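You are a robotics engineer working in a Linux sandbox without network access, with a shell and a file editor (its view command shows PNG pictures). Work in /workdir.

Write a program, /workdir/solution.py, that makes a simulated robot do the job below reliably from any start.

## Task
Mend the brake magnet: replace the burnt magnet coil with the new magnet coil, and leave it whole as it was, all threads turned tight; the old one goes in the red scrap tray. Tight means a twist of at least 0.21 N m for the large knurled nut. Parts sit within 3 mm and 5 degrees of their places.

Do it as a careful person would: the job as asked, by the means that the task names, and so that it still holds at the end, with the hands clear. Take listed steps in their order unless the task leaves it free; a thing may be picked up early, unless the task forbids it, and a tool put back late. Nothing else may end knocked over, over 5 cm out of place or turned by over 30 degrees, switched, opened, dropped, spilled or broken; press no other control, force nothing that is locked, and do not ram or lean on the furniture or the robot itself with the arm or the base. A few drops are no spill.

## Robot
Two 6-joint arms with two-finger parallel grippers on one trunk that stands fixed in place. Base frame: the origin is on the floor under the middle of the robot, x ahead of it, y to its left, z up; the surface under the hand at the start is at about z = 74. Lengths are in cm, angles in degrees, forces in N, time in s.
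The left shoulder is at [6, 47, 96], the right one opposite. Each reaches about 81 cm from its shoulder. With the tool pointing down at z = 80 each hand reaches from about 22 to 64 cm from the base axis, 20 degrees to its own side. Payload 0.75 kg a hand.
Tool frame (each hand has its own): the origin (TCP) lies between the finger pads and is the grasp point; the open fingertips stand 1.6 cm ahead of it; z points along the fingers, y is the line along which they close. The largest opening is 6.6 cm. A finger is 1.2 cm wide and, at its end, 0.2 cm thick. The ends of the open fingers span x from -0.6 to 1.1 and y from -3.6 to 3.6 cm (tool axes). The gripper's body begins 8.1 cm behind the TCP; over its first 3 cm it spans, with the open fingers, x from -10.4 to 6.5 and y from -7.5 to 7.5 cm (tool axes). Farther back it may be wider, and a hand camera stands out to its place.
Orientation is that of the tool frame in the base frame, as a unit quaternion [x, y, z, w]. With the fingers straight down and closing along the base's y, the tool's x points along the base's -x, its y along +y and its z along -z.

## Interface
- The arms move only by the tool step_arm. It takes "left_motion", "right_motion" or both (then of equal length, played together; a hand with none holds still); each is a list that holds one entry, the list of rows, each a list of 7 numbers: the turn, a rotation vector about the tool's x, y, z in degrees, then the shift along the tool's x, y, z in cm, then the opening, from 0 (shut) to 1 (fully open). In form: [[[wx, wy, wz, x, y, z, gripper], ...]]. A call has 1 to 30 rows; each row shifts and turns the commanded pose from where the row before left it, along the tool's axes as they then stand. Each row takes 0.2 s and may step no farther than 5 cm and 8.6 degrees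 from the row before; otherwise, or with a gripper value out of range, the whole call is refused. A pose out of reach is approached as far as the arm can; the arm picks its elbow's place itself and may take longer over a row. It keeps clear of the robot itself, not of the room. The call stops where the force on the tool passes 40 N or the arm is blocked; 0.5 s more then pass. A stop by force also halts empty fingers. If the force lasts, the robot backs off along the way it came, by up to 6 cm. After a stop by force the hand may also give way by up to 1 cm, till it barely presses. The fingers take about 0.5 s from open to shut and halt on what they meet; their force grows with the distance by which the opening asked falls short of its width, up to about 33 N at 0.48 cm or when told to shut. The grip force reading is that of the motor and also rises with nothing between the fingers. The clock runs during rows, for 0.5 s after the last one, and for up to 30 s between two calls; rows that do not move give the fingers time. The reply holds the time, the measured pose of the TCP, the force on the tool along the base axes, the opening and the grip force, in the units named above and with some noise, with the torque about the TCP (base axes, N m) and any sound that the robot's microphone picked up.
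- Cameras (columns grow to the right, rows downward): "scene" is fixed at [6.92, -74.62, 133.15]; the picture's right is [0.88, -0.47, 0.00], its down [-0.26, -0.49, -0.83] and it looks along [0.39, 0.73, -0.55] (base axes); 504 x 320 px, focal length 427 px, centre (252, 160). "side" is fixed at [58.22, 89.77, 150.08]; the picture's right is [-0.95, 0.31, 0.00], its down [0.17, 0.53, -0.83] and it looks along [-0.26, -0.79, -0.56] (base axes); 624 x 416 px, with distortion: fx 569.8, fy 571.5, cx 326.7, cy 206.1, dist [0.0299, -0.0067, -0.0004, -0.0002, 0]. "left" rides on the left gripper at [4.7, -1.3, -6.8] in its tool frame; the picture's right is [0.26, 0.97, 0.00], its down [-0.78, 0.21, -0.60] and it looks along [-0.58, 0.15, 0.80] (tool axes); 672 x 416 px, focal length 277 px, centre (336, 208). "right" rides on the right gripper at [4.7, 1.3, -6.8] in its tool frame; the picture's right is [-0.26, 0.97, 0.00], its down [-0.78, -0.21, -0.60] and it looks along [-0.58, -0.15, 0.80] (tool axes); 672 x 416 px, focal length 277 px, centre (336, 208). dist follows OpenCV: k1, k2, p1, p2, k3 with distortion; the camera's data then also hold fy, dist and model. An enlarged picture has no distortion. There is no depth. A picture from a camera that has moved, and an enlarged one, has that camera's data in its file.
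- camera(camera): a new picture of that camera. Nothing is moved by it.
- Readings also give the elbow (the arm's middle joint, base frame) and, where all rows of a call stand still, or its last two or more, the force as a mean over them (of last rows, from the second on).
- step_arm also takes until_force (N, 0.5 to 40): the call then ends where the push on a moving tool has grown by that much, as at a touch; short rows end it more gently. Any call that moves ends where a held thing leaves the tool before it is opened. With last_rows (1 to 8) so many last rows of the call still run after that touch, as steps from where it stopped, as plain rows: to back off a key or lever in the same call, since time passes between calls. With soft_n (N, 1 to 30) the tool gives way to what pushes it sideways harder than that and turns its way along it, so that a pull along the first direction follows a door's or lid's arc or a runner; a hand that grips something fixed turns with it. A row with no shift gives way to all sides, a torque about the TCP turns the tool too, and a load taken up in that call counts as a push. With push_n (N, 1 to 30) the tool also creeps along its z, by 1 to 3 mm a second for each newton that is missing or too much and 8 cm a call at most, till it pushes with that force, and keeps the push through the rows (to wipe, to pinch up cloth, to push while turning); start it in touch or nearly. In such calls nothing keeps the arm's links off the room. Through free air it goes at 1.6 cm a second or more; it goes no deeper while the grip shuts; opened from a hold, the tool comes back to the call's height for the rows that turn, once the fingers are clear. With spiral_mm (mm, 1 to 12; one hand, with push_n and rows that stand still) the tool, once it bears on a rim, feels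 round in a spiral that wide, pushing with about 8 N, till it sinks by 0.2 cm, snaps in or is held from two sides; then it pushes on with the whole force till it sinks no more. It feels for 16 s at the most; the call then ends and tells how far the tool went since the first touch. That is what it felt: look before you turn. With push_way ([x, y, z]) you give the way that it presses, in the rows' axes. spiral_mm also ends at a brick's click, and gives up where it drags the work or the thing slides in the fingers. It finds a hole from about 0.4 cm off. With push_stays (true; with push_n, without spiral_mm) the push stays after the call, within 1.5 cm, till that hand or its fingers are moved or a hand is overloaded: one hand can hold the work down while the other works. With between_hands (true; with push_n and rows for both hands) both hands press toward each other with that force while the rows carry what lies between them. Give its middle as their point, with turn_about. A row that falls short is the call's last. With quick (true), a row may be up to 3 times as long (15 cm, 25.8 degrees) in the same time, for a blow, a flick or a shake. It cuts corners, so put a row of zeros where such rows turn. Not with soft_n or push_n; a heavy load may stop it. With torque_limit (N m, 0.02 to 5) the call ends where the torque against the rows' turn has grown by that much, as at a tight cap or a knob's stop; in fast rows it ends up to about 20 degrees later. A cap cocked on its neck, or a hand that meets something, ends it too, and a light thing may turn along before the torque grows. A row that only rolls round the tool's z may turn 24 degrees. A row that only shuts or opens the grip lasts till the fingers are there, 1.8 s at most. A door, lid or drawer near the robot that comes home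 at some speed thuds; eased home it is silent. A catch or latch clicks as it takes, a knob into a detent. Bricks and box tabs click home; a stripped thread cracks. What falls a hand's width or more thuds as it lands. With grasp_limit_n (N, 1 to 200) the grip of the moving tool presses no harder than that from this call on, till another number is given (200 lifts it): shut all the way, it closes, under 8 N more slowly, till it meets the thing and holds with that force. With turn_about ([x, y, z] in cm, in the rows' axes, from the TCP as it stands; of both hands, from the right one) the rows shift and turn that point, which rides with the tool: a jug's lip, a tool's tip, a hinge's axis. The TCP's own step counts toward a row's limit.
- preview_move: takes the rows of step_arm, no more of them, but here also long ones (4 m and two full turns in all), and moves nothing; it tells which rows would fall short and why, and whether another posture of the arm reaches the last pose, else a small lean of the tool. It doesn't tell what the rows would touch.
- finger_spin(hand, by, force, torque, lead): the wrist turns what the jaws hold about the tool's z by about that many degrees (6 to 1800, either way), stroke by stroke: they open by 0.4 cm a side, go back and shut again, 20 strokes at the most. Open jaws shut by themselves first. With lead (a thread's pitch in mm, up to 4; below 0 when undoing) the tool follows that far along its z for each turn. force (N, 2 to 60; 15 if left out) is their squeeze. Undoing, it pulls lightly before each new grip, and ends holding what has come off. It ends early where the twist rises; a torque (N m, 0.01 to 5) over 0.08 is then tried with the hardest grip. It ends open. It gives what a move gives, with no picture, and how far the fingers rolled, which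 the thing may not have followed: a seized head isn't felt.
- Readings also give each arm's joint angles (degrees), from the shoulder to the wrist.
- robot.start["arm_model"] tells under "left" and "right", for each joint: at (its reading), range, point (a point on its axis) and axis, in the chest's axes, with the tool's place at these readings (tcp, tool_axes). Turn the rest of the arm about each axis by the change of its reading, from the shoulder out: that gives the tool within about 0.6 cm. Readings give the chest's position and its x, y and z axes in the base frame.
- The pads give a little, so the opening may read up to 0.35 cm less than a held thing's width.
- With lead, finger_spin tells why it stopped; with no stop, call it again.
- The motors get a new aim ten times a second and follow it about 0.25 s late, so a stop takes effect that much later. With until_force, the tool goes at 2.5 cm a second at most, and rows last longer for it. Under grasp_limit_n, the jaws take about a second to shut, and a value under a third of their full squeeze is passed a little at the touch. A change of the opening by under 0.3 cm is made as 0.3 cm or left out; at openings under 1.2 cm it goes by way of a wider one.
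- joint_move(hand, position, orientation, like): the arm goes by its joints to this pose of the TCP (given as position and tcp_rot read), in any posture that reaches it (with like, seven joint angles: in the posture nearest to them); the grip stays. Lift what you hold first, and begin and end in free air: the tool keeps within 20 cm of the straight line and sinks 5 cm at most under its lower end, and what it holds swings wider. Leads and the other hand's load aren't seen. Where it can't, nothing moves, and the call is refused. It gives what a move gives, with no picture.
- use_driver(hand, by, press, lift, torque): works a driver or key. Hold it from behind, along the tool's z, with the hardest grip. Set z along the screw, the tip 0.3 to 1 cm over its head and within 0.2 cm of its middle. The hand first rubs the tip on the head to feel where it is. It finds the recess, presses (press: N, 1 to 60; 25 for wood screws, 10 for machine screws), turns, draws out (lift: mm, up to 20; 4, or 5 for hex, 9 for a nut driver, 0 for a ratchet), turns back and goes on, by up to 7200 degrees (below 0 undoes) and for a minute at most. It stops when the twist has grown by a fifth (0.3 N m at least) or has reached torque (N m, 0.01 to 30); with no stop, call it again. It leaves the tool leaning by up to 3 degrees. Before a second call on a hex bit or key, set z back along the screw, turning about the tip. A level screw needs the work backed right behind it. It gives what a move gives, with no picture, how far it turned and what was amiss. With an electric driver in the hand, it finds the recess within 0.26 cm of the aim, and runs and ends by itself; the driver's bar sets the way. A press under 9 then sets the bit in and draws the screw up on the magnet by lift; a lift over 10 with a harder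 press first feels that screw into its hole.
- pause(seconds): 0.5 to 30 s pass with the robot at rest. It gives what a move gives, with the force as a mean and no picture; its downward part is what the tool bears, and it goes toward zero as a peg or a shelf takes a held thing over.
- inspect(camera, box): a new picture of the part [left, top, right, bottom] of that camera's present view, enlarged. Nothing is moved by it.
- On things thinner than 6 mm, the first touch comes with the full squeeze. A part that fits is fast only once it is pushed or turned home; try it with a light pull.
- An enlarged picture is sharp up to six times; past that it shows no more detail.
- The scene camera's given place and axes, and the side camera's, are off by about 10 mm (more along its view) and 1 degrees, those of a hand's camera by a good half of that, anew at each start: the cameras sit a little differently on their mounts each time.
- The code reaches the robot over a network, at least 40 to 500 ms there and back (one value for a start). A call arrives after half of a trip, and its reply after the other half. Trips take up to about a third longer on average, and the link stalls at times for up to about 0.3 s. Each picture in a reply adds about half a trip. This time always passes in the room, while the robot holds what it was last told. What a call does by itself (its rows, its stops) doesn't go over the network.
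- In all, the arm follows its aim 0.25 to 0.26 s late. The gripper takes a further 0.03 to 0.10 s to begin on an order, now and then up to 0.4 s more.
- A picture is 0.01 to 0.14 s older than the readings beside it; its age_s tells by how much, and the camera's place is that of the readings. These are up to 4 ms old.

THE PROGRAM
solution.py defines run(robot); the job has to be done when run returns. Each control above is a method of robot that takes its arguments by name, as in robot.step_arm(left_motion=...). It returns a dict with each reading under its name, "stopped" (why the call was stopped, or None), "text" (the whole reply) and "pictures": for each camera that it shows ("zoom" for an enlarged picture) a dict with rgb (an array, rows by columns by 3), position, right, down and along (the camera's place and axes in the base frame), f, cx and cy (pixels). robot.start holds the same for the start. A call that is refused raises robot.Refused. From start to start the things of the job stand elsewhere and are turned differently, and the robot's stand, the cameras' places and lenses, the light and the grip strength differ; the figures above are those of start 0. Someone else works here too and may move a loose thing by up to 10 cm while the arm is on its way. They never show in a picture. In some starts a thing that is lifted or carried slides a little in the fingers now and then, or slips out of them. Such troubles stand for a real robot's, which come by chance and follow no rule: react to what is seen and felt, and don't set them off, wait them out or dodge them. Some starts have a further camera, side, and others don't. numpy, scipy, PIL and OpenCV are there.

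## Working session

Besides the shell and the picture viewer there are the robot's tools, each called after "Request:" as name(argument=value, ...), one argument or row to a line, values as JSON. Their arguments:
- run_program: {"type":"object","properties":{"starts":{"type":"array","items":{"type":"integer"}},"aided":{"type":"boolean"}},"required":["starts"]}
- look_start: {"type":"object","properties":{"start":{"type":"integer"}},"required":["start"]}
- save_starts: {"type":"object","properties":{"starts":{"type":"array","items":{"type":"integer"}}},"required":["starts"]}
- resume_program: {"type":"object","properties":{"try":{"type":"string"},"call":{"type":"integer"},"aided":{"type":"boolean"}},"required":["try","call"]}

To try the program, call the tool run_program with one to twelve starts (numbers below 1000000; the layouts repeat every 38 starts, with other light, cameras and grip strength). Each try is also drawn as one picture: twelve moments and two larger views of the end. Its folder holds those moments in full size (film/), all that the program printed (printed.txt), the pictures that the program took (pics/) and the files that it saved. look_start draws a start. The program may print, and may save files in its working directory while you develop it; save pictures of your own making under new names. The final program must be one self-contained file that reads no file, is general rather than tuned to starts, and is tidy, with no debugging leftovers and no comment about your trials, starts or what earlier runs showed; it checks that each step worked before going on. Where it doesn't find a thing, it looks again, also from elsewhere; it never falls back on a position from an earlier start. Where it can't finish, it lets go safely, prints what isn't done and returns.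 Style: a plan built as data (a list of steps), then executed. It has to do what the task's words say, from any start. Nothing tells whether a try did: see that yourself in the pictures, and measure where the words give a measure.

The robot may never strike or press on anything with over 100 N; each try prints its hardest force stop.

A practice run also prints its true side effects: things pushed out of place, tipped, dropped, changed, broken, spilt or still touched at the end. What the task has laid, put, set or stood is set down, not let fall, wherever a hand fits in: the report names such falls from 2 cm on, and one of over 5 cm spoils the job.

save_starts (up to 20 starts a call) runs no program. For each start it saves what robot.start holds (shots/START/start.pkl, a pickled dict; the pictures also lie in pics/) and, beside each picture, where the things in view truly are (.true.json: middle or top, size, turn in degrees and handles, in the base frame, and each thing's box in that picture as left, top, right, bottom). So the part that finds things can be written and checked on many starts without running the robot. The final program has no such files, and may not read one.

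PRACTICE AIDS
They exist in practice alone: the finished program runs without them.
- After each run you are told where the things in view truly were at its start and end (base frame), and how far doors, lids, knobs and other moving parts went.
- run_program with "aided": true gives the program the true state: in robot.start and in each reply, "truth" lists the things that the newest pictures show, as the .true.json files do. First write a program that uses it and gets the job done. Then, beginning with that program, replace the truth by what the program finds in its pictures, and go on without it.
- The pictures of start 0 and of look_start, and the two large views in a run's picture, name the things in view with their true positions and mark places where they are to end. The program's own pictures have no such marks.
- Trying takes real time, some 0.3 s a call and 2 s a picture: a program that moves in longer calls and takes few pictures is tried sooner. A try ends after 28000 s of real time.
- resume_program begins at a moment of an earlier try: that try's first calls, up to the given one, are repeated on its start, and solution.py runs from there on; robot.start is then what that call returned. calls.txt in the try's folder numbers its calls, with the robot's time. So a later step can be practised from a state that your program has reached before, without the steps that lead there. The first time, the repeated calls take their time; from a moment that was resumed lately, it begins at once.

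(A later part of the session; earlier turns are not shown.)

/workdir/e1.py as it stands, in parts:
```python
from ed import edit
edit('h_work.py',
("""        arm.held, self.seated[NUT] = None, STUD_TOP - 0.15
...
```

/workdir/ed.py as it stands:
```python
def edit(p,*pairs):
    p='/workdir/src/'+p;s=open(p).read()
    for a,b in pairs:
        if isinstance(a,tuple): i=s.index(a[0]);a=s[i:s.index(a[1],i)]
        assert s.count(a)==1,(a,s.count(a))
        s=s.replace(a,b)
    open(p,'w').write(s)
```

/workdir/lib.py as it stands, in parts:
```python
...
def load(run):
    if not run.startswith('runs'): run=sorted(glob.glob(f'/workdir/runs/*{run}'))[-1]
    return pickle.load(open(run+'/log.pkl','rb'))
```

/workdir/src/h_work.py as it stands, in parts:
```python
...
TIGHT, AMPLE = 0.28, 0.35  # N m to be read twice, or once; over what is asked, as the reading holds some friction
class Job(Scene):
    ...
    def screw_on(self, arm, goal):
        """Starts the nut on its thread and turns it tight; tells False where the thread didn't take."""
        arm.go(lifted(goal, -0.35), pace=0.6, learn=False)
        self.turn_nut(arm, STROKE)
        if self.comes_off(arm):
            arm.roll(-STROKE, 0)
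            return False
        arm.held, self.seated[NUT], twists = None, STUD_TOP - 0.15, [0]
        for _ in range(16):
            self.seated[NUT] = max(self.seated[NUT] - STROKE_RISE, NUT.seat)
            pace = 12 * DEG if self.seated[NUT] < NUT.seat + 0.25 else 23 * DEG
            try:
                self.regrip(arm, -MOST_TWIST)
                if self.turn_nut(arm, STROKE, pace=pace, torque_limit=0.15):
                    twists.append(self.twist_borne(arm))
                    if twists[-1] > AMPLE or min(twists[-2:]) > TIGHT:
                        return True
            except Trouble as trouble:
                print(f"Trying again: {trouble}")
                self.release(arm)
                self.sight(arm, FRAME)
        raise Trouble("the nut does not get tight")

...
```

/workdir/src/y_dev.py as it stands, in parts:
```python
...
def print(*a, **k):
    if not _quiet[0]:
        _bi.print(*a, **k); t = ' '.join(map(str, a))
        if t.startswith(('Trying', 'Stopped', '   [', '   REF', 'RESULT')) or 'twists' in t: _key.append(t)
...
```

Request:
run_program(
  starts=[1000,1001,1002,1003,1004,1005,1006,1007,1008,1009,1010,1011],
)

```text
start 1000: the program ran to its end; ended at 539 s after 228 calls; force stops 0; side effects: none; picture: runs/043_start1000/film.png
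truly, at the start (base frame, cm): brake magnet frame middle [32.4, 14.4, 78.7], turned -67.0 degrees; new magnet coil middle [44.8, -15.7, 76.5], turned -159.0 degrees; yoke plate middle [33.8, 15.0, 81.8], turned -67.0 degrees; large knurled nut middle [32.4, 14.4, 83.4], turned -67.0 degrees; burnt magnet coil middle [32.4, 14.4, 78.7], turned -67.0 degrees; scrap top [39.5, 37.0, 74.4], turned -90.0 degrees; red scrap tray middle [39.5, 37.0, 75.5], turned -90.0 degrees; leaflet middle [60.6, 16.7, 87.3], turned -85.0 degrees
truly, at the end (base frame, cm): brake magnet frame middle [32.4, 14.4, 78.7], turned -67.0 degrees; new magnet coil middle [32.4, 14.3, 78.7], turned -86.0 degrees; yoke plate middle [33.8, 14.9, 81.8], turned -67.0 degrees; large knurled nut middle [32.4, 14.4, 83.4], turned 121.0 degrees; burnt magnet coil middle [40.0, 37.0, 76.9], turned -50.0 degrees; scrap top [39.5, 37.0, 74.4], turned -90.0 degrees; red scrap tray middle [39.5, 37.0, 75.5], turned -90.0 degrees; leaflet middle [60.6, 16.7, 87.3], turned -85.0 degrees
Done: look over the bench
Done: take off the nut
Done: take off the yoke plate
Done: put the burnt coil in the scrap tray
Done: fit the new coil
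Done: refit the yoke plate
Done: screw the nut on tight
Done: take the hands clear

start 1001: the program ran to its end; ended at 462 s after 213 calls; force stops 0; side effects: none; picture: runs/043_start1001/film.png
truly, at the start (base frame, cm): brake magnet frame middle [42.3, 9.0, 78.7], turned -81.0 degrees; new magnet coil middle [48.0, -12.0, 76.5], turned -22.0 degrees; yoke plate middle [43.9, 9.2, 81.8], turned -81.0 degrees; large knurled nut middle [42.3, 9.0, 83.4], turned -81.0 degrees; burnt magnet coil middle [42.3, 9.0, 78.7], turned -81.0 degrees; scrap top [44.5, 27.0, 74.4], turned -90.0 degrees; red scrap tray middle [44.5, 27.0, 75.5], turned -90.0 degrees; leaflet middle [65.9, 0.8, 87.3], turned -93.0 degrees
truly, at the end (base frame, cm): brake magnet frame middle [42.3, 9.0, 78.7], turned -81.0 degrees; new magnet coil middle [42.3, 9.0, 78.7], turned 87.0 degrees; yoke plate middle [43.8, 9.2, 81.8], turned -81.0 degrees; large knurled nut middle [42.3, 9.0, 83.4], turned -158.0 degrees; burnt magnet coil middle [44.6, 26.9, 76.9], turned -95.0 degrees; scrap top [44.5, 27.0, 74.4], turned -90.0 degrees; red scrap tray middle [44.5, 27.0, 75.5], turned -90.0 degrees
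Done: look over the bench
Done: take off the nut
Done: take off the yoke plate
Done: put the burnt coil in the scrap tray
Trying again: the new coil is not where it was
Done: fit the new coil
Done: refit the yoke plate
Done: screw the nut on tight
Done: take the hands clear

start 1002: the program ran to its end; ended at 464 s after 207 calls; force stops 0; side effects: none; picture: runs/043_start1002/film.png
truly, at the start (base frame, cm): brake magnet frame middle [36.6, 13.6, 78.7], turned -109.0 degrees; new magnet coil middle [32.3, -9.0, 76.5], turned -114.0 degrees; yoke plate middle [38.1, 13.1, 81.8], turned -109.0 degrees; large knurled nut middle [36.6, 13.6, 83.4], turned -109.0 degrees; burnt magnet coil middle [36.6, 13.6, 78.7], turned -109.0 degrees; scrap top [34.5, 32.0, 74.4], turned -90.0 degrees; leaflet middle [56.2, 6.3, 87.3], turned -89.0 degrees; red scrap tray middle [34.5, 32.0, 75.5], turned -90.0 degrees; tied wire hank middle [57.6, 49.0, 74.6], turned -110.0 degrees
truly, at the end (base frame, cm): brake magnet frame middle [36.6, 13.6, 78.7], turned -109.0 degrees; new magnet coil middle [36.6, 13.6, 78.7], turned -73.0 degrees; yoke plate middle [38.0, 13.1, 81.8], turned -109.0 degrees; large knurled nut middle [36.6, 13.6, 83.4], turned 145.0 degrees; burnt magnet coil middle [35.0, 32.0, 76.9], turned -95.0 degrees; scrap top [34.5, 32.0, 74.4], turned -90.0 degrees; red scrap tray middle [34.5, 32.0, 75.5], turned -90.0 degrees; magnet wire reel middle [58.5, -41.0, 79.8], turned 0.0 degrees
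Done: look over the bench
Done: take off the nut
Done: take off the yoke plate
Done: put the burnt coil in the scrap tray
Done: fit the new coil
Done: refit the yoke plate
Done: screw the nut on tight
Done: take the hands clear

start 1003: the program ran to its end; ended at 457 s after 211 calls; force stops 0; side effects: none; picture: runs/043_start1003/film.png
truly, at the start (base frame, cm): brake magnet frame middle [42.0, 8.8, 78.7], turned -131.0 degrees; new magnet coil middle [42.0, -5.7, 76.5], turned 168.0 degrees; yoke plate middle [43.1, 7.7, 81.8], turned -131.0 degrees; large knurled nut middle [42.0, 8.8, 83.4], turned -131.0 degrees; burnt magnet coil middle [42.0, 8.8, 78.7], turned -131.0 degrees; scrap top [39.5, 32.0, 74.4], turned -90.0 degrees; red scrap tray middle [39.5, 32.0, 75.5], turned -90.0 degrees; leaflet middle [62.9, 5.0, 87.3], turned -90.0 degrees
truly, at the end (base frame, cm): brake magnet frame middle [42.0, 8.8, 78.7], turned -131.0 degrees; new magnet coil middle [42.0, 8.8, 78.7], turned -170.0 degrees; yoke plate middle [43.2, 7.7, 81.8], turned -131.0 degrees; large knurled nut middle [42.0, 8.8, 83.4], turned 110.0 degrees; burnt magnet coil middle [39.6, 32.1, 76.9], turned -105.0 degrees; scrap top [39.5, 32.0, 74.4], turned -90.0 degrees; red scrap tray middle [39.5, 32.0, 75.5], turned -90.0 degrees
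Done: look over the bench
Done: take off the nut
Done: take off the yoke plate
Done: put the burnt coil in the scrap tray
Trying again: the new coil is not where it was
Done: fit the new coil
Done: refit the yoke plate
Done: screw the nut on tight
Done: take the hands clear

start 1004: the program ran to its end; ended at 457 s after 216 calls; force stops 0; side effects: none; picture: runs/043_start1004/film.png
truly, at the start (base frame, cm): brake magnet frame middle [35.7, -14.4, 78.7], turned -118.0 degrees; new magnet coil middle [41.9, -39.3, 76.5], turned -3.0 degrees; yoke plate middle [37.1, -15.1, 81.8], turned -118.0 degrees; large knurled nut middle [35.7, -14.4, 83.4], turned -118.0 degrees; burnt magnet coil middle [35.7, -14.4, 78.7], turned -118.0 degrees; scrap top [34.5, 17.0, 74.4], turned -90.0 degrees; leaflet middle [55.3, -10.3, 87.3], turned -91.0 degrees; red scrap tray middle [34.5, 17.0, 75.5], turned -90.0 degrees
truly, at the end (base frame, cm): brake magnet frame middle [35.7, -14.4, 78.7], turned -118.0 degrees; new magnet coil middle [35.6, -14.4, 78.7], turned -21.0 degrees; yoke plate middle [37.0, -15.1, 81.8], turned -118.0 degrees; large knurled nut middle [35.7, -14.4, 83.4], turned 48.0 degrees; burnt magnet coil middle [34.4, 17.1, 76.9], turned -70.0 degrees; scrap top [34.5, 17.0, 74.4], turned -90.0 degrees; red scrap tray middle [34.5, 17.0, 75.5], turned -90.0 degrees; tied wire hank middle [57.6, 34.0, 74.6], turned -110.0 degrees; leaflet middle [55.3, -10.3, 87.3], turned -91.0 degrees
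Done: look over the bench
Done: take off the nut
Done: take off the yoke plate
Done: put the burnt coil in the scrap tray
Done: fit the new coil
Done: refit the yoke plate
Done: screw the nut on tight
Done: take the hands clear

start 1005: the program ran to its end; ended at 540 s after 251 calls; force stops 0; side effects: none; picture: runs/043_start1005/film.png
truly, at the start (base frame, cm): brake magnet frame middle [45.1, -2.8, 78.7], turned -78.0 degrees; new magnet coil middle [41.3, -24.2, 76.5], turned 34.0 degrees; yoke plate middle [46.6, -2.4, 81.8], turned -78.0 degrees; large knurled nut middle [45.1, -2.8, 83.4], turned -78.0 degrees; burnt magnet coil middle [45.1, -2.8, 78.7], turned -78.0 degrees; scrap top [44.5, 32.0, 74.4], turned -90.0 degrees; leaflet middle [64.6, -6.5, 87.3], turned -94.0 degrees; red scrap tray middle [44.5, 32.0, 75.5], turned -90.0 degrees
truly, at the end (base frame, cm): brake magnet frame middle [45.1, -2.8, 78.7], turned -78.0 degrees; new magnet coil middle [45.1, -2.7, 78.7], turned -4.0 degrees; yoke plate middle [46.5, -2.4, 81.8], turned -77.0 degrees; large knurled nut middle [45.1, -2.8, 83.4], turned -151.0 degrees; burnt magnet coil middle [44.9, 31.8, 76.9], turned 35.0 degrees; red scrap tray middle [44.5, 32.0, 75.5], turned -90.0 degrees
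Done: look over the bench
Done: take off the nut
Done: take off the yoke plate
Done: put the burnt coil in the scrap tray
Done: fit the new coil
Done: refit the yoke plate
Done: screw the nut on tight
Done: take the hands clear

start 1006: the program ran to its end; ended at 470 s after 228 calls; force stops 0; side effects: none; picture: runs/043_start1006/film.png
truly, at the start (base frame, cm): brake magnet frame middle [42.3, -10.2, 78.7], turned -91.0 degrees; new magnet coil middle [39.8, 6.4, 76.5], turned 71.0 degrees; yoke plate middle [43.8, -10.2, 81.8], turned -91.0 degrees; large knurled nut middle [42.3, -10.2, 83.4], turned -91.0 degrees; burnt magnet coil middle [42.3, -10.2, 78.7], turned -91.0 degrees; scrap top [39.5, 22.0, 74.4], turned -90.0 degrees; red scrap tray middle [39.5, 22.0, 75.5], turned -90.0 degrees; leaflet middle [60.4, -6.1, 87.3], turned -91.0 degrees; tied wire hank middle [62.6, 39.0, 74.6], turned -110.0 degrees
truly, at the end (base frame, cm): brake magnet frame middle [42.3, -10.2, 78.7], turned -91.0 degrees; new magnet coil middle [42.3, -10.2, 78.7], turned -19.0 degrees; yoke plate middle [43.8, -10.3, 81.8], turned -91.0 degrees; large knurled nut middle [42.3, -10.2, 83.4], turned 122.0 degrees; burnt magnet coil middle [39.4, 22.0, 76.9], turned -72.0 degrees; scrap top [39.5, 22.0, 74.4], turned -90.0 degrees; red scrap tray middle [39.5, 22.0, 75.5], turned -90.0 degrees
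Done: look over the bench
Done: take off the nut
Done: take off the yoke plate
Done: put the burnt coil in the scrap tray
Done: fit the new coil
Done: refit the yoke plate
Done: screw the nut on tight
Done: take the hands clear

start 1007: the program ran to its end; ended at 553 s after 251 calls; force stops 0; side effects: none; picture: runs/043_start1007/film.png
truly, at the start (base frame, cm): brake magnet frame middle [36.1, 10.8, 78.7], turned -123.0 degrees; new magnet coil middle [28.7, -15.7, 76.5], turned 68.0 degrees; yoke plate middle [37.4, 10.0, 81.8], turned -123.0 degrees; large knurled nut middle [36.1, 10.8, 83.4], turned -123.0 degrees; burnt magnet coil middle [36.1, 10.8, 78.7], turned -123.0 degrees; scrap top [34.5, 32.0, 74.4], turned -90.0 degrees; leaflet middle [57.6, 8.4, 87.3], turned -91.0 degrees; red scrap tray middle [34.5, 32.0, 75.5], turned -90.0 degrees
truly, at the end (base frame, cm): brake magnet frame middle [36.1, 10.8, 78.7], turned -123.0 degrees; new magnet coil middle [36.1, 10.7, 78.7], turned 10.0 degrees; yoke plate middle [37.4, 9.9, 81.8], turned -123.0 degrees; large knurled nut middle [36.1, 10.8, 83.4], turned 159.0 degrees; burnt magnet coil middle [34.5, 32.0, 76.9], turned -95.0 degrees; scrap top [34.5, 32.0, 74.4], turned -90.0 degrees; red scrap tray middle [34.5, 32.0, 75.5], turned -90.0 degrees; magnet wire reel middle [58.5, -41.0, 79.8], turned 0.0 degrees
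Done: look over the bench
Done: take off the nut
Done: take off the yoke plate
Done: put the burnt coil in the scrap tray
Trying again: the new coil sits askew in the fingers
Done: fit the new coil
Done: refit the yoke plate
Done: screw the nut on tight
Done: take the hands clear

start 1008: the program ran to its end; ended at 513 s after 237 calls; force stops 0; side effects: none; picture: runs/043_start1008/film.png
truly, at the start (base frame, cm): brake magnet frame middle [44.2, -10.5, 78.7], turned -64.0 degrees; new magnet coil middle [42.0, -24.4, 76.5], turned -99.0 degrees; yoke plate middle [45.6, -9.8, 81.8], turned -64.0 degrees; large knurled nut middle [44.2, -10.5, 83.4], turned -64.0 degrees; burnt magnet coil middle [44.2, -10.5, 78.7], turned -64.0 degrees; scrap top [44.5, 17.0, 74.4], turned -90.0 degrees; red scrap tray middle [44.5, 17.0, 75.5], turned -90.0 degrees; leaflet middle [65.9, -6.2, 87.3], turned -89.0 degrees
truly, at the end (base frame, cm): brake magnet frame middle [44.2, -10.5, 78.7], turned -65.0 degrees; new magnet coil middle [44.2, -10.5, 78.7], turned -81.0 degrees; yoke plate middle [45.6, -9.9, 81.8], turned -64.0 degrees; large knurled nut middle [44.2, -10.5, 83.4], turned -142.0 degrees; burnt magnet coil middle [44.5, 17.0, 76.9], turned -42.0 degrees; scrap top [44.5, 17.0, 74.4], turned -90.0 degrees; red scrap tray middle [44.5, 17.0, 75.5], turned -90.0 degrees
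Done: look over the bench
Done: take off the nut
Done: take off the yoke plate
Trying again: the burnt coil is not where it was
Done: put the burnt coil in the scrap tray
Done: fit the new coil
Done: refit the yoke plate
Done: screw the nut on tight
Done: take the hands clear

start 1009: the program ran to its end; ended at 591 s after 249 calls; force stops 0; side effects: none; picture: runs/043_start1009/film.png
truly, at the start (base frame, cm): brake magnet frame middle [46.5, -5.3, 78.7], turned -59.0 degrees; new magnet coil middle [47.8, -23.2, 76.5], turned -3.0 degrees; yoke plate middle [47.8, -4.5, 81.8], turned -59.0 degrees; large knurled nut middle [46.5, -5.3, 83.4], turned -59.0 degrees; burnt magnet coil middle [46.5, -5.3, 78.7], turned -59.0 degrees; scrap top [44.5, 22.0, 74.4], turned -90.0 degrees; red scrap tray middle [44.5, 22.0, 75.5], turned -90.0 degrees; leaflet middle [66.7, -7.2, 87.3], turned -88.0 degrees
truly, at the end (base frame, cm): brake magnet frame middle [46.5, -5.3, 78.7], turned -59.0 degrees; new magnet coil middle [46.5, -5.4, 78.7], turned 25.0 degrees; yoke plate middle [47.8, -4.6, 81.8], turned -59.0 degrees; large knurled nut middle [46.5, -5.3, 83.4], turned -141.0 degrees; burnt magnet coil middle [44.5, 22.1, 76.9], turned -9.0 degrees; scrap top [44.5, 22.0, 74.4], turned -90.0 degrees; red scrap tray middle [44.5, 22.0, 75.5], turned -90.0 degrees
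Done: look over the bench
Trying again: stopped in row 3 (right hand): the held thing left the tool
Done: take off the nut
Trying again: stopped in row 10 (right hand): the held thing left the tool
Done: take off the yoke plate
Done: put the burnt coil in the scrap tray
Done: fit the new coil
Done: refit the yoke plate
Done: screw the nut on tight
Done: take the hands clear

start 1010: the program ran to its end; ended at 486 s after 228 calls; force stops 0; side effects: none; picture: runs/043_start1010/film.png
truly, at the start (base frame, cm): brake magnet frame middle [39.4, 8.1, 78.7], turned -97.0 degrees; new magnet coil middle [43.2, -6.1, 76.5], turned -53.0 degrees; yoke plate middle [40.9, 8.0, 81.8], turned -97.0 degrees; large knurled nut middle [39.4, 8.1, 83.4], turned -97.0 degrees; burnt magnet coil middle [39.4, 8.1, 78.7], turned -97.0 degrees; scrap top [39.5, 37.0, 74.4], turned -90.0 degrees; leaflet middle [60.3, 21.3, 87.3], turned -94.0 degrees; red scrap tray middle [39.5, 37.0, 75.5], turned -90.0 degrees
truly, at the end (base frame, cm): brake magnet frame middle [39.3, 8.1, 78.7], turned -98.0 degrees; new magnet coil middle [39.4, 8.1, 78.7], turned 33.0 degrees; yoke plate middle [40.9, 7.9, 81.8], turned -98.0 degrees; large knurled nut middle [39.3, 8.1, 83.4], turned 82.0 degrees; burnt magnet coil middle [40.0, 36.9, 76.9], turned -110.0 degrees; scrap top [39.5, 37.0, 74.4], turned -90.0 degrees; red scrap tray middle [39.5, 37.0, 75.5], turned -90.0 degrees; leaflet middle [60.3, 21.3, 87.3], turned -94.0 degrees
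Done: look over the bench
Done: take off the nut
Done: take off the yoke plate
Done: put the burnt coil in the scrap tray
Done: fit the new coil
Done: refit the yoke plate
Done: screw the nut on tight
Done: take the hands clear

start 1011: the program ran to its end; ended at 475 s after 218 calls; force stops 0; side effects: none; picture: runs/043_start1011/film.png
truly, at the start (base frame, cm): brake magnet frame middle [38.0, -4.7, 78.7], turned -137.0 degrees; new magnet coil middle [46.8, -17.9, 76.5], turned -106.0 degrees; yoke plate middle [39.0, -5.9, 81.8], turned -137.0 degrees; large knurled nut middle [38.0, -4.7, 83.4], turned -137.0 degrees; burnt magnet coil middle [38.0, -4.7, 78.7], turned -137.0 degrees; scrap top [44.5, 32.0, 74.4], turned -90.0 degrees; red scrap tray middle [44.5, 32.0, 75.5], turned -90.0 degrees; leaflet middle [65.4, -1.8, 87.3], turned -82.0 degrees
truly, at the end (base frame, cm): brake magnet frame middle [38.0, -4.7, 78.7], turned -137.0 degrees; new magnet coil middle [38.0, -4.7, 78.7], turned -44.0 degrees; yoke plate middle [39.0, -5.8, 81.8], turned -137.0 degrees; large knurled nut middle [38.0, -4.7, 83.4], turned 152.0 degrees; burnt magnet coil middle [44.8, 31.9, 76.9], turned -150.0 degrees; scrap top [44.5, 32.0, 74.4], turned -90.0 degrees; red scrap tray middle [44.5, 32.0, 75.5], turned -90.0 degrees
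Done: look over the bench
Done: take off the nut
Done: take off the yoke plate
Done: put the burnt coil in the scrap tray
Trying again: the new coil is not where it was
Done: fit the new coil
Done: refit the yoke plate
Done: screw the nut on tight
Done: take the hands clear
```

View /workdir/runs/043_start1009/film.png

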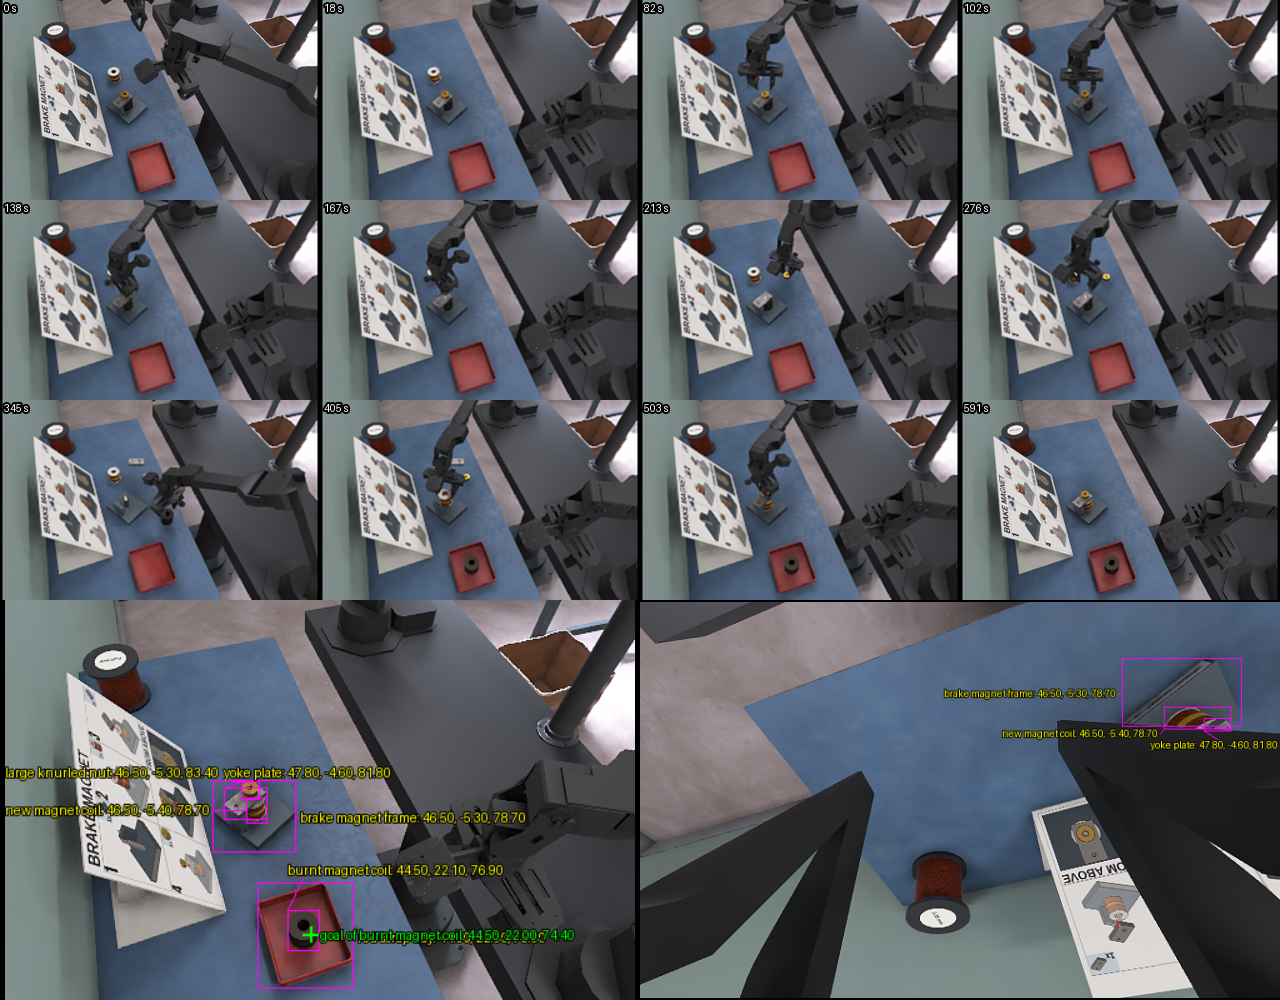

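```bash
cd /workdir && ls runs/043_start1001 && tail -25 runs/043_start1001/calls.txt | cut -c1-260; ls runs/043_start1001/pics | tail -5
```

```text
calls.txt
film
film.png
pics
printed.txt
solution.py
189 410.3 s step_arm
190 411.3 s step_arm
191 415.3 s step_arm
192 419.5 s step_arm
193 420.4 s step_arm
194 424.8 s step_arm
195 429.0 s step_arm
196 429.9 s step_arm
197 436.3 s step_arm
198 440.4 s step_arm
199 441.4 s step_arm
200 443.3 s step_arm
201 445.9 s step_arm
202 446.8 s step_arm
203 447.8 s step_arm
204 448.8 s step_arm
205 449.7 s step_arm
206 451.1 s step_arm
207 452.5 s step_arm
208 453.2 s step_arm
209 454.6 s step_arm
210 455.8 s step_arm
211 458.0 s step_arm
212 458.0 s inspect
213 461.8 s step_arm
199_zoom.png
204_zoom.json
204_zoom.png
245_zoom.json
245_zoom.png
```

```bash
cd /workdir && cat > sheet.py <<'E'
import sys,glob,cv2,numpy as np
run,lo,hi=sys.argv[1],int(sys.argv[2]),int(sys.argv[3])
fs=sorted(glob.glob(f'runs/{run}/pics/*.png'))
fs=[f for f in fs if not f.split('/')[-1].startswith('000')]
print(len(fs))
ims=[]
for f in fs[lo:hi]:
    im=cv2.resize(cv2.imread(f),(336,208),interpolation=cv2.INTER_AREA)
    cv2.putText(im,f.split('/')[-1][:-4],(4,14),0,0.5,(0,255,255),1)
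    ims.append(im)
while len(ims)%4: ims.append(ims[0]*0)
cv2.imwrite('v/a.png',np.vstack([np.hstack(ims[i:i+4]) for i in range(0,len(ims),4)]))
E
python3 sheet.py 043_start1001 20 36
```

```text
47
```

View /workdir/v/a.png

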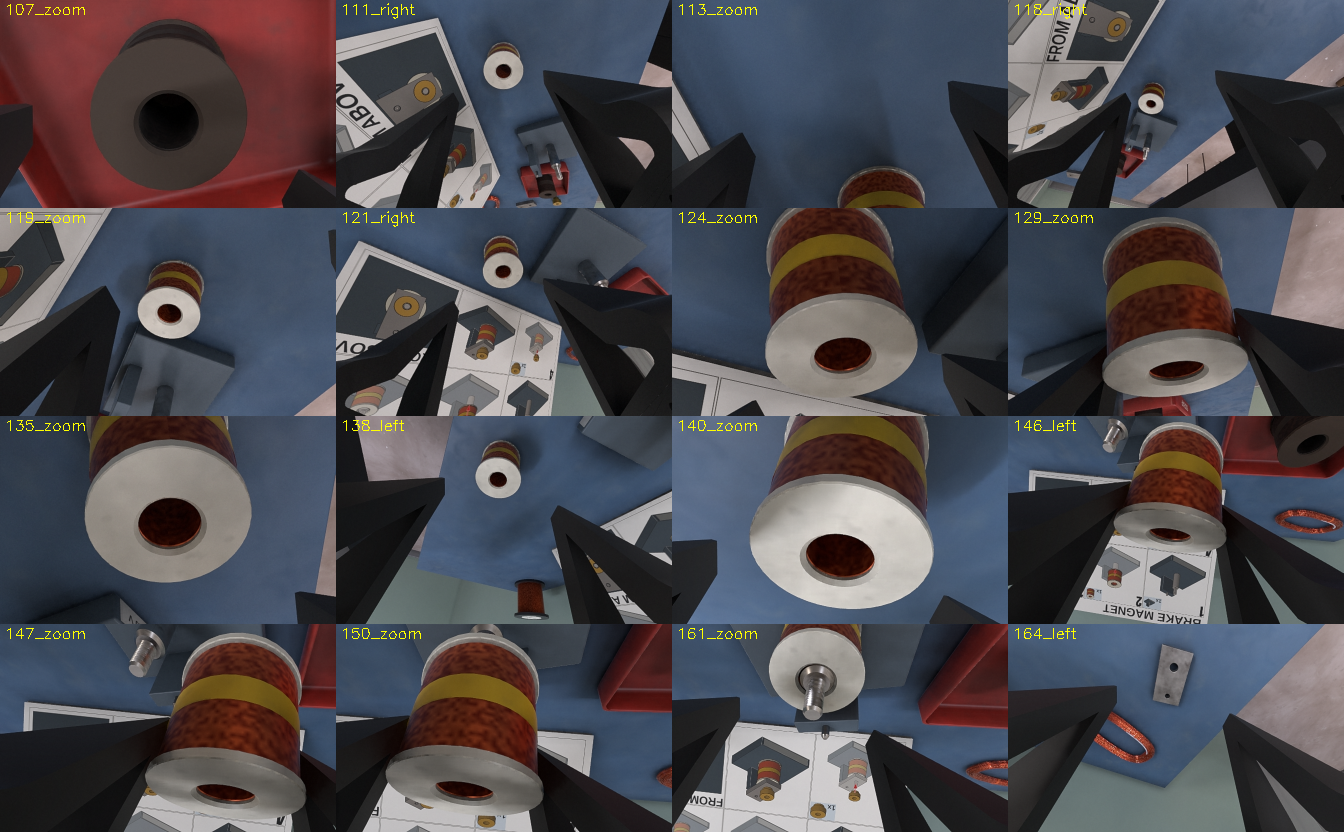

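```bash
cd /workdir && python3 sheet.py 043_start1008 15 31
```

```text
47
```

View /workdir/v/a.png

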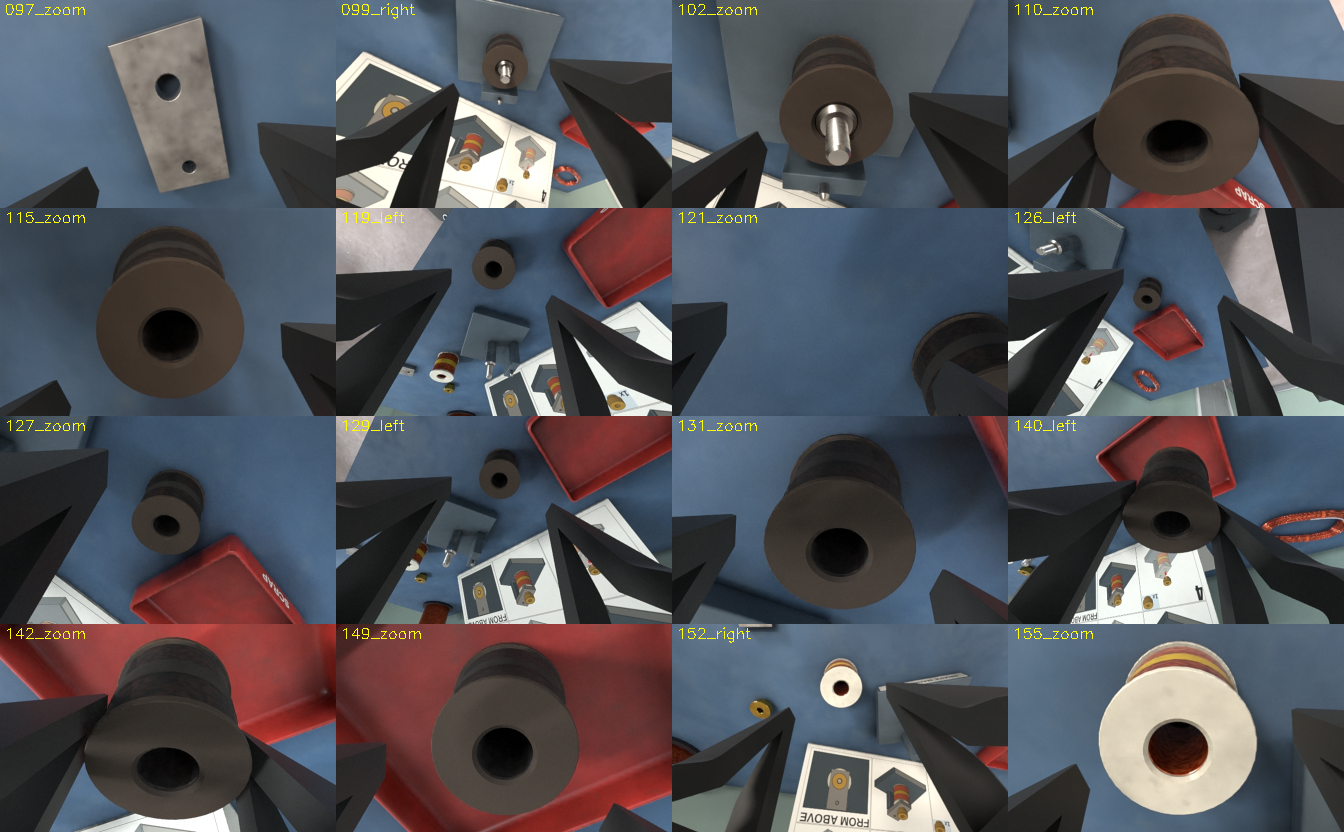

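```bash
cd /workdir && cp -r src src_043 && grep -n "do not get round" -B14 -A12 runs/042_start119/printed.txt | cut -c1-210 | head -50
```

```text
9-Done: look over the bench
10-16@54 next_leg ===== knurled nut > bench left pinch 0 lean -0 turn 15 efforts 1.4 0.1 tilt 0 [ 41.   44.5]
11-18@75 confirm magnet frame l True m0.71/0.71/687 [ 44.98   5.49  74.  ] y-58.5 t0 T[44.2, 5.3, 78.7] -145.0 0
12-20@77 confirm magnet frame l True m0.74/0.74/545 [ 45.02   5.48  74.  ] y-58.2 t0 T[44.2, 5.3, 78.7] -145.0 0
13-43@148 comes_off False z 85.54
14-49@161 comes_off True z 86.19
15-54@170 check_hold [ 0.09  0.01  2.03] lean -0.0 rel [-35.41  16.81   3.72] tilt 0.7 yaw 58.5 T[39.8, 44.2, 78.7] 51.0 1
16-56@174 lower True to -0.03 rel [-35.19  17.18  -0.05] tilt 0.4 yaw 58.3
17-59@178 confirm knurled nut l True m0.84/0.84/105 [ 41.04  44.45  75.27] y0.1 t0 T[40.2, 44.2, 75.0] 51.0 0
18-Done: take off the nut
19-59@178 next_leg ===== yoke plate > bench left pinch 0 lean -7 turn 0 efforts 0.6 0.5 tilt 0 [ 53.   44.5]
20-61@183 confirm magnet frame l True m0.78/0.78/544 [ 45.04   5.48  74.  ] y-58.5 t0 T[44.2, 5.3, 78.7] -145.0 0
21-63@185 confirm magnet frame l True m0.78/0.78/423 [ 45.05   5.4   74.  ] y-58.1 t0 T[44.2, 5.3, 78.7] -145.0 0
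22-69@192 settle 0.1 miss [-0.15  0.14 -0.5 ]
23:Trying again: the fingers do not get round the yoke plate
24-73@198 confirm magnet frame l True m0.79/0.79/686 [ 44.84   5.58  74.  ] y-58.1 t0 T[44.2, 5.3, 78.7] -145.0 0
25-76@202 spot yoke plate l True m0.90/0.90/204 [ 45.66   4.27  81.89] y-58.1 t0 SEATED 7.38 T[45.0, 4.0, 81.8] -145.0 0
26-76@202 next_leg ===== yoke plate > bench left pinch 0 lean -7 turn 0 efforts 20.6 0.5 tilt 0 [ 53.   44.5]
27-78@230 confirm magnet frame l True m0.76/0.76/560 [ 44.99   5.44  74.  ] y-58.1 t0 T[44.2, 5.3, 78.7] -145.0 0
28-80@232 confirm magnet frame l True m0.79/0.79/424 [ 45.01   5.35  74.  ] y-57.2 t0 T[44.2, 5.3, 78.7] -145.0 0
29-86@244 check_hold [ 1.5   0.01  1.93] lean -7.2 rel [-29.44  26.24   3.46] tilt 0.5 yaw 57.0 T[51.9, 44.1, 78.0] -89.0 0
30-88@247 lower True to 0.00 rel [-29.34  26.65   0.01] tilt 0.1 yaw 57.3
31-91@252 confirm yoke plate l True m0.77/0.77/180 [ 53.1   44.45  74.52] y0.1 t0 T[52.3, 44.2, 74.5] -88.0 0
32-Done: take off the yoke plate
33-91@252 next_leg ===== burnt coil > scrap tray left pinch 0 lean -14 turn 0 efforts 1.5 1.4 tilt 0 
34-93@257 confirm magnet frame l True m0.64/0.64/579 [ 44.99   5.37  74.  ] y-57.2 t0 T[44.2, 5.3, 78.7] -145.0 0
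35-95@259 confirm magnet frame l True m0.57/0.57/453 [ 44.96   5.33  74.  ] y-56.4 t0 T[44.2, 5.3, 78.7] -145.0 0
--
2290-
2291-
2292-
2293-
2294-
2295-
2296-
2297-
2298-
2299-
2300-
2301-
2302-
2303-
2304:Trying again: the fingers do not get round the yoke plate
2305-254@552 twist_borne 0.24 seated 8.45 w 2.99 twists [ 0.11  0.09  0.23  0.22  0.27  0.23  0.23  0.15  0.03  0.    0.09  0.13]
2306-268@572 twist_borne 0.36 seated 8.41 w 2.97 twists [-0.01  0.01 -0.46  0.01  0.03  0.   -0.01  0.01 -0.04  0.02  0.41  0.35]
```

```bash
cd /workdir && cat > tw.py <<'E'
import pickle,sys,numpy as np
from scipy.spatial.transform import Rotation as R
run,lo,hi=sys.argv[1],int(sys.argv[2]),int(sys.argv[3])
L=pickle.load(open(f'runs/{run}/log.pkl','rb'))
for i in range(lo,min(hi,len(L))):
    n,k,r=L[i]
    if n!='step_arm':
        t={x['name']:x for x in r.get('truth',[])}.get('large knurled nut'); print(i,n,t and (t['centre'],t['yaw'])); continue
    h='left' if 'left_motion' in k else 'right'
    rows=np.array(k[h+'_motion'][0])
    print(i,f"rows {len(rows)} roll {rows[:,2].sum():.0f} grip {rows[-1,6]:.2f} | q7 {r[h+'_joint angles'][-1]} z {r[h+'_position'][2]} w {r[h+'_gripper_width']} F {r[h+'_force']} T {r[h+'_ft_torque']}",(r['stopped'] or '')[:50])
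E
python3 tw.py 042_start119 228 275
```

```text
228 rows 17 roll -311 grip 0.66 | q7 152.9 z 86.09 w 4.38 F [-0.4, 1.8, -1.1] T [-0.07, -0.19, 0.0] 
229 rows 2 roll 0 grip 0.66 | q7 153.0 z 85.09 w 4.38 F [2.5, -1.6, 3.1] T [0.13, 0.2, -0.03] 
230 rows 16 roll 310 grip 0.00 | q7 -156.1 z 84.93 w 3.06 F [-8.9, 9.2, -0.6] T [-0.1, -0.25, 0.04] 
231 rows 17 roll -310 grip 0.66 | q7 152.7 z 85.97 w 4.36 F [8.2, -10.0, 1.3] T [0.27, 0.11, -0.01] 
232 rows 2 roll 0 grip 0.66 | q7 152.8 z 84.79 w 4.36 F [13.5, -13.5, -0.5] T [0.16, 0.17, -0.04] 
233 rows 16 roll 310 grip 0.00 | q7 -156.3 z 84.73 w 3.08 F [4.7, -4.6, 0.3] T [-0.02, -0.02, 0.04] 
234 rows 17 roll -310 grip 0.66 | q7 152.6 z 86.83 w 4.38 F [7.6, -7.8, -1.4] T [0.12, 0.19, 0.01] 
235 rows 3 roll 0 grip 0.66 | q7 152.8 z 85.05 w 4.38 F [-0.5, 0.6, 3.3] T [0.19, 0.16, -0.01] 
236 rows 28 roll 310 grip 0.00 | q7 -156.6 z 84.83 w 2.99 F [6.6, -7.6, 4.3] T [0.32, 0.08, 0.01] 
237 rows 17 roll -310 grip 0.66 | q7 153.0 z 86.05 w 4.4 F [-7.1, 7.2, -2.5] T [-0.14, -0.09, 0.05] 
238 rows 2 roll 0 grip 0.66 | q7 153.1 z 84.7 w 4.4 F [7.8, -8.1, -2.5] T [0.02, 0.11, -0.03] 
239 rows 28 roll 310 grip 0.00 | q7 135.8 z 84.72 w 3.06 F [-1.5, 1.5, 0.7] T [-0.09, 0.02, -0.11] stopped in row 6 (left hand): the torque grew by t
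240 rows 9 roll 137 grip 0.66 | q7 0.3 z 85.97 w 4.36 F [-5.3, 4.2, -2.1] T [-0.18, -0.16, 0.06] 
241 rows 2 roll -1 grip 0.66 | q7 1.6 z 85.27 w 4.36 F [9.3, -9.5, 0.6] T [0.1, 0.23, 0.01] 
242 rows 2 roll 1 grip 0.66 | q7 0.3 z 85.05 w 4.36 F [9.1, -9.7, 0.2] T [0.24, 0.09, -0.01] 
243 rows 3 roll 4 grip 0.00 | q7 -2.5 z 85.04 w 3.1 F [7.0, -8.4, 0.1] T [0.36, 0.0, 0.11] 
244 rows 4 roll 0 grip 0.00 | q7 -2.7 z 85.05 w 3.1 F [7.0, -8.3, -0.2] T [0.35, -0.01, 0.09] 
245 rows 1 roll 4 grip 0.00 | q7 -6.0 z 85.04 w 3.1 F [6.5, -7.1, 0.3] T [0.38, -0.02, 0.23] 
246 rows 4 roll 0 grip 0.00 | q7 -6.3 z 85.05 w 3.1 F [-3.0, 1.5, 0.4] T [-0.21, -0.1, 0.22] 
247 rows 1 roll 4 grip 0.00 | q7 -9.9 z 85.04 w 3.1 F [11.9, -13.5, 1.0] T [0.25, 0.07, 0.27] 
248 rows 4 roll 0 grip 0.00 | q7 -10.2 z 85.04 w 3.1 F [10.8, -12.2, 1.0] T [0.27, 0.04, 0.23] 
249 rows 1 roll 4 grip 0.00 | q7 -14.3 z 85.07 w 3.1 F [-5.1, 4.7, 0.3] T [-0.1, 0.13, 0.23] 
250 rows 4 roll 0 grip 0.00 | q7 -14.6 z 85.06 w 3.08 F [-0.9, 0.3, 0.7] T [-0.11, 0.13, 0.15] 
251 rows 1 roll 4 grip 0.00 | q7 -19.1 z 85.06 w 3.06 F [5.8, -5.8, 0.2] T [0.1, 0.05, 0.03] 
252 rows 4 roll 0 grip 0.00 | q7 -19.6 z 85.06 w 3.04 F [4.5, -4.9, -0.5] T [0.12, -0.01, 0.0] 
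253 rows 1 roll 4 grip 0.00 | q7 -23.1 z 85.07 w 2.99 F [-4.3, 3.9, -0.4] T [0.17, -0.08, 0.09] 
254 rows 4 roll 0 grip 0.00 | q7 -23.2 z 85.07 w 2.99 F [-3.8, 4.7, 0.3] T [0.03, -0.21, 0.13] 
255 rows 11 roll -177 grip 0.66 | q7 152.7 z 86.65 w 4.4 F [7.2, -7.6, -0.5] T [0.22, 0.12, -0.02] 
256 rows 2 roll 0 grip 0.66 | q7 152.8 z 85.68 w 4.4 F [1.1, -1.2, 1.2] T [0.02, 0.15, -0.01] 
257 rows 2 roll 0 grip 0.66 | q7 152.8 z 85.52 w 4.4 F [5.0, -5.4, 2.3] T [0.15, 0.26, -0.01] 
258 rows 2 roll -0 grip 0.66 | q7 152.8 z 85.1 w 4.4 F [5.8, -6.4, 2.2] T [0.11, 0.21, 0.01] 
259 rows 28 roll 310 grip 0.00 | q7 148.2 z 85.09 w 2.99 F [6.4, -5.5, 1.2] T [0.18, 0.14, -0.46] stopped in row 4 (left hand): the torque grew by t
260 rows 10 roll 149 grip 0.66 | q7 2.7 z 86.07 w 4.4 F [10.8, -11.8, -1.1] T [0.16, 0.17, 0.01] 
261 rows 2 roll -4 grip 0.66 | q7 5.6 z 85.45 w 4.4 F [6.1, -7.3, 1.2] T [0.12, 0.23, 0.03] 
262 rows 2 roll 2 grip 0.66 | q7 4.0 z 85.71 w 4.4 F [-9.8, 10.5, -1.4] T [-0.1, -0.19, 0.0] 
263 rows 2 roll 1 grip 0.66 | q7 3.5 z 85.41 w 4.4 F [2.1, -2.2, 3.7] T [0.25, 0.12, -0.01] 
264 rows 2 roll 0 grip 0.66 | q7 2.9 z 85.31 w 4.4 F [-8.1, 8.4, 1.0] T [-0.05, -0.18, 0.01] 
265 rows 2 roll 0 grip 0.66 | q7 2.9 z 85.31 w 4.4 F [-6.7, 6.6, 0.9] T [-0.07, 0.01, -0.04] 
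266 rows 2 roll 0 grip 0.66 | q7 2.9 z 85.18 w 4.4 F [-9.6, 11.7, -0.4] T [-0.17, -0.18, 0.02] 
267 rows 3 roll 4 grip 0.00 | q7 1.5 z 85.16 w 2.97 F [6.8, -9.4, 6.8] T [0.28, 0.16, 0.41] 
268 rows 4 roll 0 grip 0.00 | q7 1.2 z 85.16 w 2.97 F [5.8, -7.6, 5.7] T [0.28, 0.17, 0.35] 
269 rows 2 roll 0 grip 0.71 | q7 -1.1 z 85.14 w 4.69 F [-1.2, 0.7, 2.0] T [0.0, 0.11, 0.03] 
270 rows 7 roll -0 grip 0.71 | q7 -0.8 z 90.64 w 4.69 F [-0.4, 0.5, -3.4] T [-0.16, -0.17, -0.05] 
271 inspect ([44.2, 5.3, 83.4], 136.0)
272 rows 14 roll -47 grip 1.00 | q7 30.8 z 106.47 w 6.58 F [4.4, -2.8, 1.6] T [-0.13, -0.2, -0.03] 
```

```bash
cd /workdir && python3 - <<'E'
from ed import edit
edit('h_work.py',('''                    if twists[-1] > AMPLE or min(twists[-2:]) > TIGHT:
''','''                    if twists[-1] > AMPLE or min(twists[-2:]) > TIGHT:
                        print(f"The nut holds against {twists[-1]:.2f} N m")
'''))
E
./build.sh dev
```

```text
(no output)
```

Request:
run_program(
  starts=[176,177,178,179,180,181,182,183,184,185,186,187],
  aided=true,
)

```text
start 176: the program ran to its end; ended at 481 s after 213 calls; force stops 0; side effects: none; picture: runs/044_start176/film.png
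truly, at the start (base frame, cm): brake magnet frame middle [42.8, 3.1, 78.7], turned -84.0 degrees; new magnet coil middle [55.1, -10.9, 76.5], turned -132.0 degrees; yoke plate middle [44.3, 3.2, 81.8], turned -84.0 degrees; large knurled nut middle [42.8, 3.1, 83.4], turned -84.0 degrees; burnt magnet coil middle [42.8, 3.1, 78.7], turned -84.0 degrees; scrap top [49.5, 27.0, 74.4], turned -90.0 degrees; red scrap tray middle [49.5, 27.0, 75.5], turned -90.0 degrees; leaflet middle [71.1, -1.0, 87.3], turned -89.0 degrees
truly, at the end (base frame, cm): brake magnet frame middle [42.8, 3.1, 78.7], turned -84.0 degrees; new magnet coil middle [42.7, 3.1, 78.7], turned -132.0 degrees; yoke plate middle [44.2, 3.3, 81.8], turned -84.0 degrees; large knurled nut middle [42.8, 3.1, 83.4], turned -170.0 degrees; burnt magnet coil middle [49.9, 27.1, 76.9], turned -95.0 degrees; scrap top [49.5, 27.0, 74.4], turned -90.0 degrees; red scrap tray middle [49.5, 27.0, 75.5], turned -90.0 degrees
05 [-0.01 -0.01  0.06] [-0.69 -0.23 -0.  ] T[42.8, 3.1, 83.4] -170.0 0
Done: screw the nut on tight
Done: take the hands clear
                                                                                                                                                                                                                                                                                                                                                                                                                                                                                                                                                                                                                                                                                                                                                                                                                                                                                                                                                                                                                                                                                                                                                                                                                                                                                                              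                                                                                                                                                                                                                                                                                                                                                                                                                                                                                                                                                                                                                                                                                                                                                                                                                                                                                                                                                                          
Trying again: the new coil is not where it was
209@473 twist_borne 0.47 seated 8.45 w 2.97 twists [-0.29 -0.02  0.04  0.01  0.08  0.09  0.25  0.23  0.38  0.3   0.49  0.48]

start 177: the program ran to its end; ended at 478 s after 226 calls; force stops 0; side effects: none; picture: runs/044_start177/film.png
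truly, at the start (base frame, cm): brake magnet frame middle [47.1, 9.4, 78.7], turned -69.0 degrees; new magnet coil middle [52.0, -7.2, 76.5], turned 126.0 degrees; yoke plate middle [48.5, 10.0, 81.8], turned -69.0 degrees; large knurled nut middle [47.1, 9.4, 83.4], turned -69.0 degrees; burnt magnet coil middle [47.1, 9.4, 78.7], turned -69.0 degrees; scrap top [44.5, 32.0, 74.4], turned -90.0 degrees; red scrap tray middle [44.5, 32.0, 75.5], turned -90.0 degrees; leaflet middle [67.9, 6.4, 87.3], turned -90.0 degrees
truly, at the end (base frame, cm): brake magnet frame middle [47.1, 9.4, 78.7], turned -69.0 degrees; new magnet coil middle [47.1, 9.4, 78.7], turned 163.0 degrees; yoke plate middle [48.6, 9.9, 81.8], turned -69.0 degrees; large knurled nut middle [47.1, 9.4, 83.4], turned -129.0 degrees; burnt magnet coil middle [44.8, 31.9, 76.9], turned -80.0 degrees; scrap top [44.5, 32.0, 74.4], turned -90.0 degrees; red scrap tray middle [44.5, 32.0, 75.5], turned -90.0 degrees
, 78.7] -69.0 0
225@474 check_seat m0.92/0.92/105 [-0.04  0.07  0.05] [-1.17  0.14 -0.  ] T[47.1, 9.4, 83.4] -129.0 0
Done: screw the nut on tight
Done: take the hands clear
                                                                                                                                                                                                                                                                                                                                                                                                                                                                                                                                                                                                                                                                                                                                                                                                                                                                                                                                                                                                                                                                                                                                                                                                                                                                  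                                                                                                                                                                                                                                                                                                                                                                                                                                                                                                                                                                                                                                                                                                                                                                                                                                                                                                                                                                                                                      
222@471 twist_borne 0.43 seated 8.45 w 2.98 twists [ 0.    0.01  0.22  0.17  0.14  0.11  0.04  0.04  0.36  0.32  0.56  0.45]

start 178: the program ran to its end; ended at 443 s after 215 calls; force stops 0; side effects: none; picture: runs/044_start178/film.png
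truly, at the start (base frame, cm): brake magnet frame middle [34.8, -13.0, 78.7], turned -125.0 degrees; new magnet coil middle [33.3, -34.0, 76.5], turned -2.0 degrees; yoke plate middle [36.1, -13.9, 81.8], turned -125.0 degrees; large knurled nut middle [34.8, -13.0, 83.4], turned -125.0 degrees; burnt magnet coil middle [34.8, -13.0, 78.7], turned -125.0 degrees; scrap top [39.5, 17.0, 74.4], turned -90.0 degrees; red scrap tray middle [39.5, 17.0, 75.5], turned -90.0 degrees; leaflet middle [58.9, -1.5, 87.3], turned -94.0 degrees; magnet wire reel middle [63.5, -56.0, 79.8], turned 0.0 degrees
truly, at the end (base frame, cm): brake magnet frame middle [34.8, -13.0, 78.7], turned -125.0 degrees; new magnet coil middle [34.9, -12.9, 78.7], turned -47.0 degrees; yoke plate middle [36.1, -13.8, 81.8], turned -126.0 degrees; large knurled nut middle [34.8, -13.0, 83.4], turned 153.0 degrees; burnt magnet coil middle [39.5, 16.8, 76.9], turned -69.0 degrees; scrap top [39.5, 17.0, 74.4], turned -90.0 degrees; red scrap tray middle [39.5, 17.0, 75.5], turned -90.0 degrees
78.7] -125.0 0
214@439 check_seat m0.88/0.88/105 [-0.01 -0.1   0.17] [ 1.28  0.42 -0.  ] T[34.8, -13.0, 83.4] 153.0 0
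Done: screw the nut on tight
Done: take the hands clear
                                                                                                                                                                                                                                                                                                                                                                                                                                                                                                                                                                                                                                                                                                                                                                                                                                                                                                                                                                                                                                                                                                                                                                                                                                                                                                                                                                                                                                                                                                                                                                                                                                                                                                                                                                                                                                                                                                                                                                                                                                                                                                                                                                                                                                                                                        
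211@436 twist_borne 0.45 seated 8.45 w 2.96 twists [ 0.09 -0.07 -0.18  0.07 -0.04 -0.03 -0.04 -0.05  0.26  0.24  0.51  0.43]

start 179: the program ran to its end; ended at 499 s after 209 calls; force stops 0; side effects: none; picture: runs/044_start179/film.png
truly, at the start (base frame, cm): brake magnet frame middle [43.9, 8.0, 78.7], turned -114.0 degrees; new magnet coil middle [49.5, -16.4, 76.5], turned -150.0 degrees; yoke plate middle [45.3, 7.4, 81.8], turned -114.0 degrees; large knurled nut middle [43.9, 8.0, 83.4], turned -114.0 degrees; burnt magnet coil middle [43.9, 8.0, 78.7], turned -114.0 degrees; scrap top [49.5, 32.0, 74.4], turned -90.0 degrees; red scrap tray middle [49.5, 32.0, 75.5], turned -90.0 degrees
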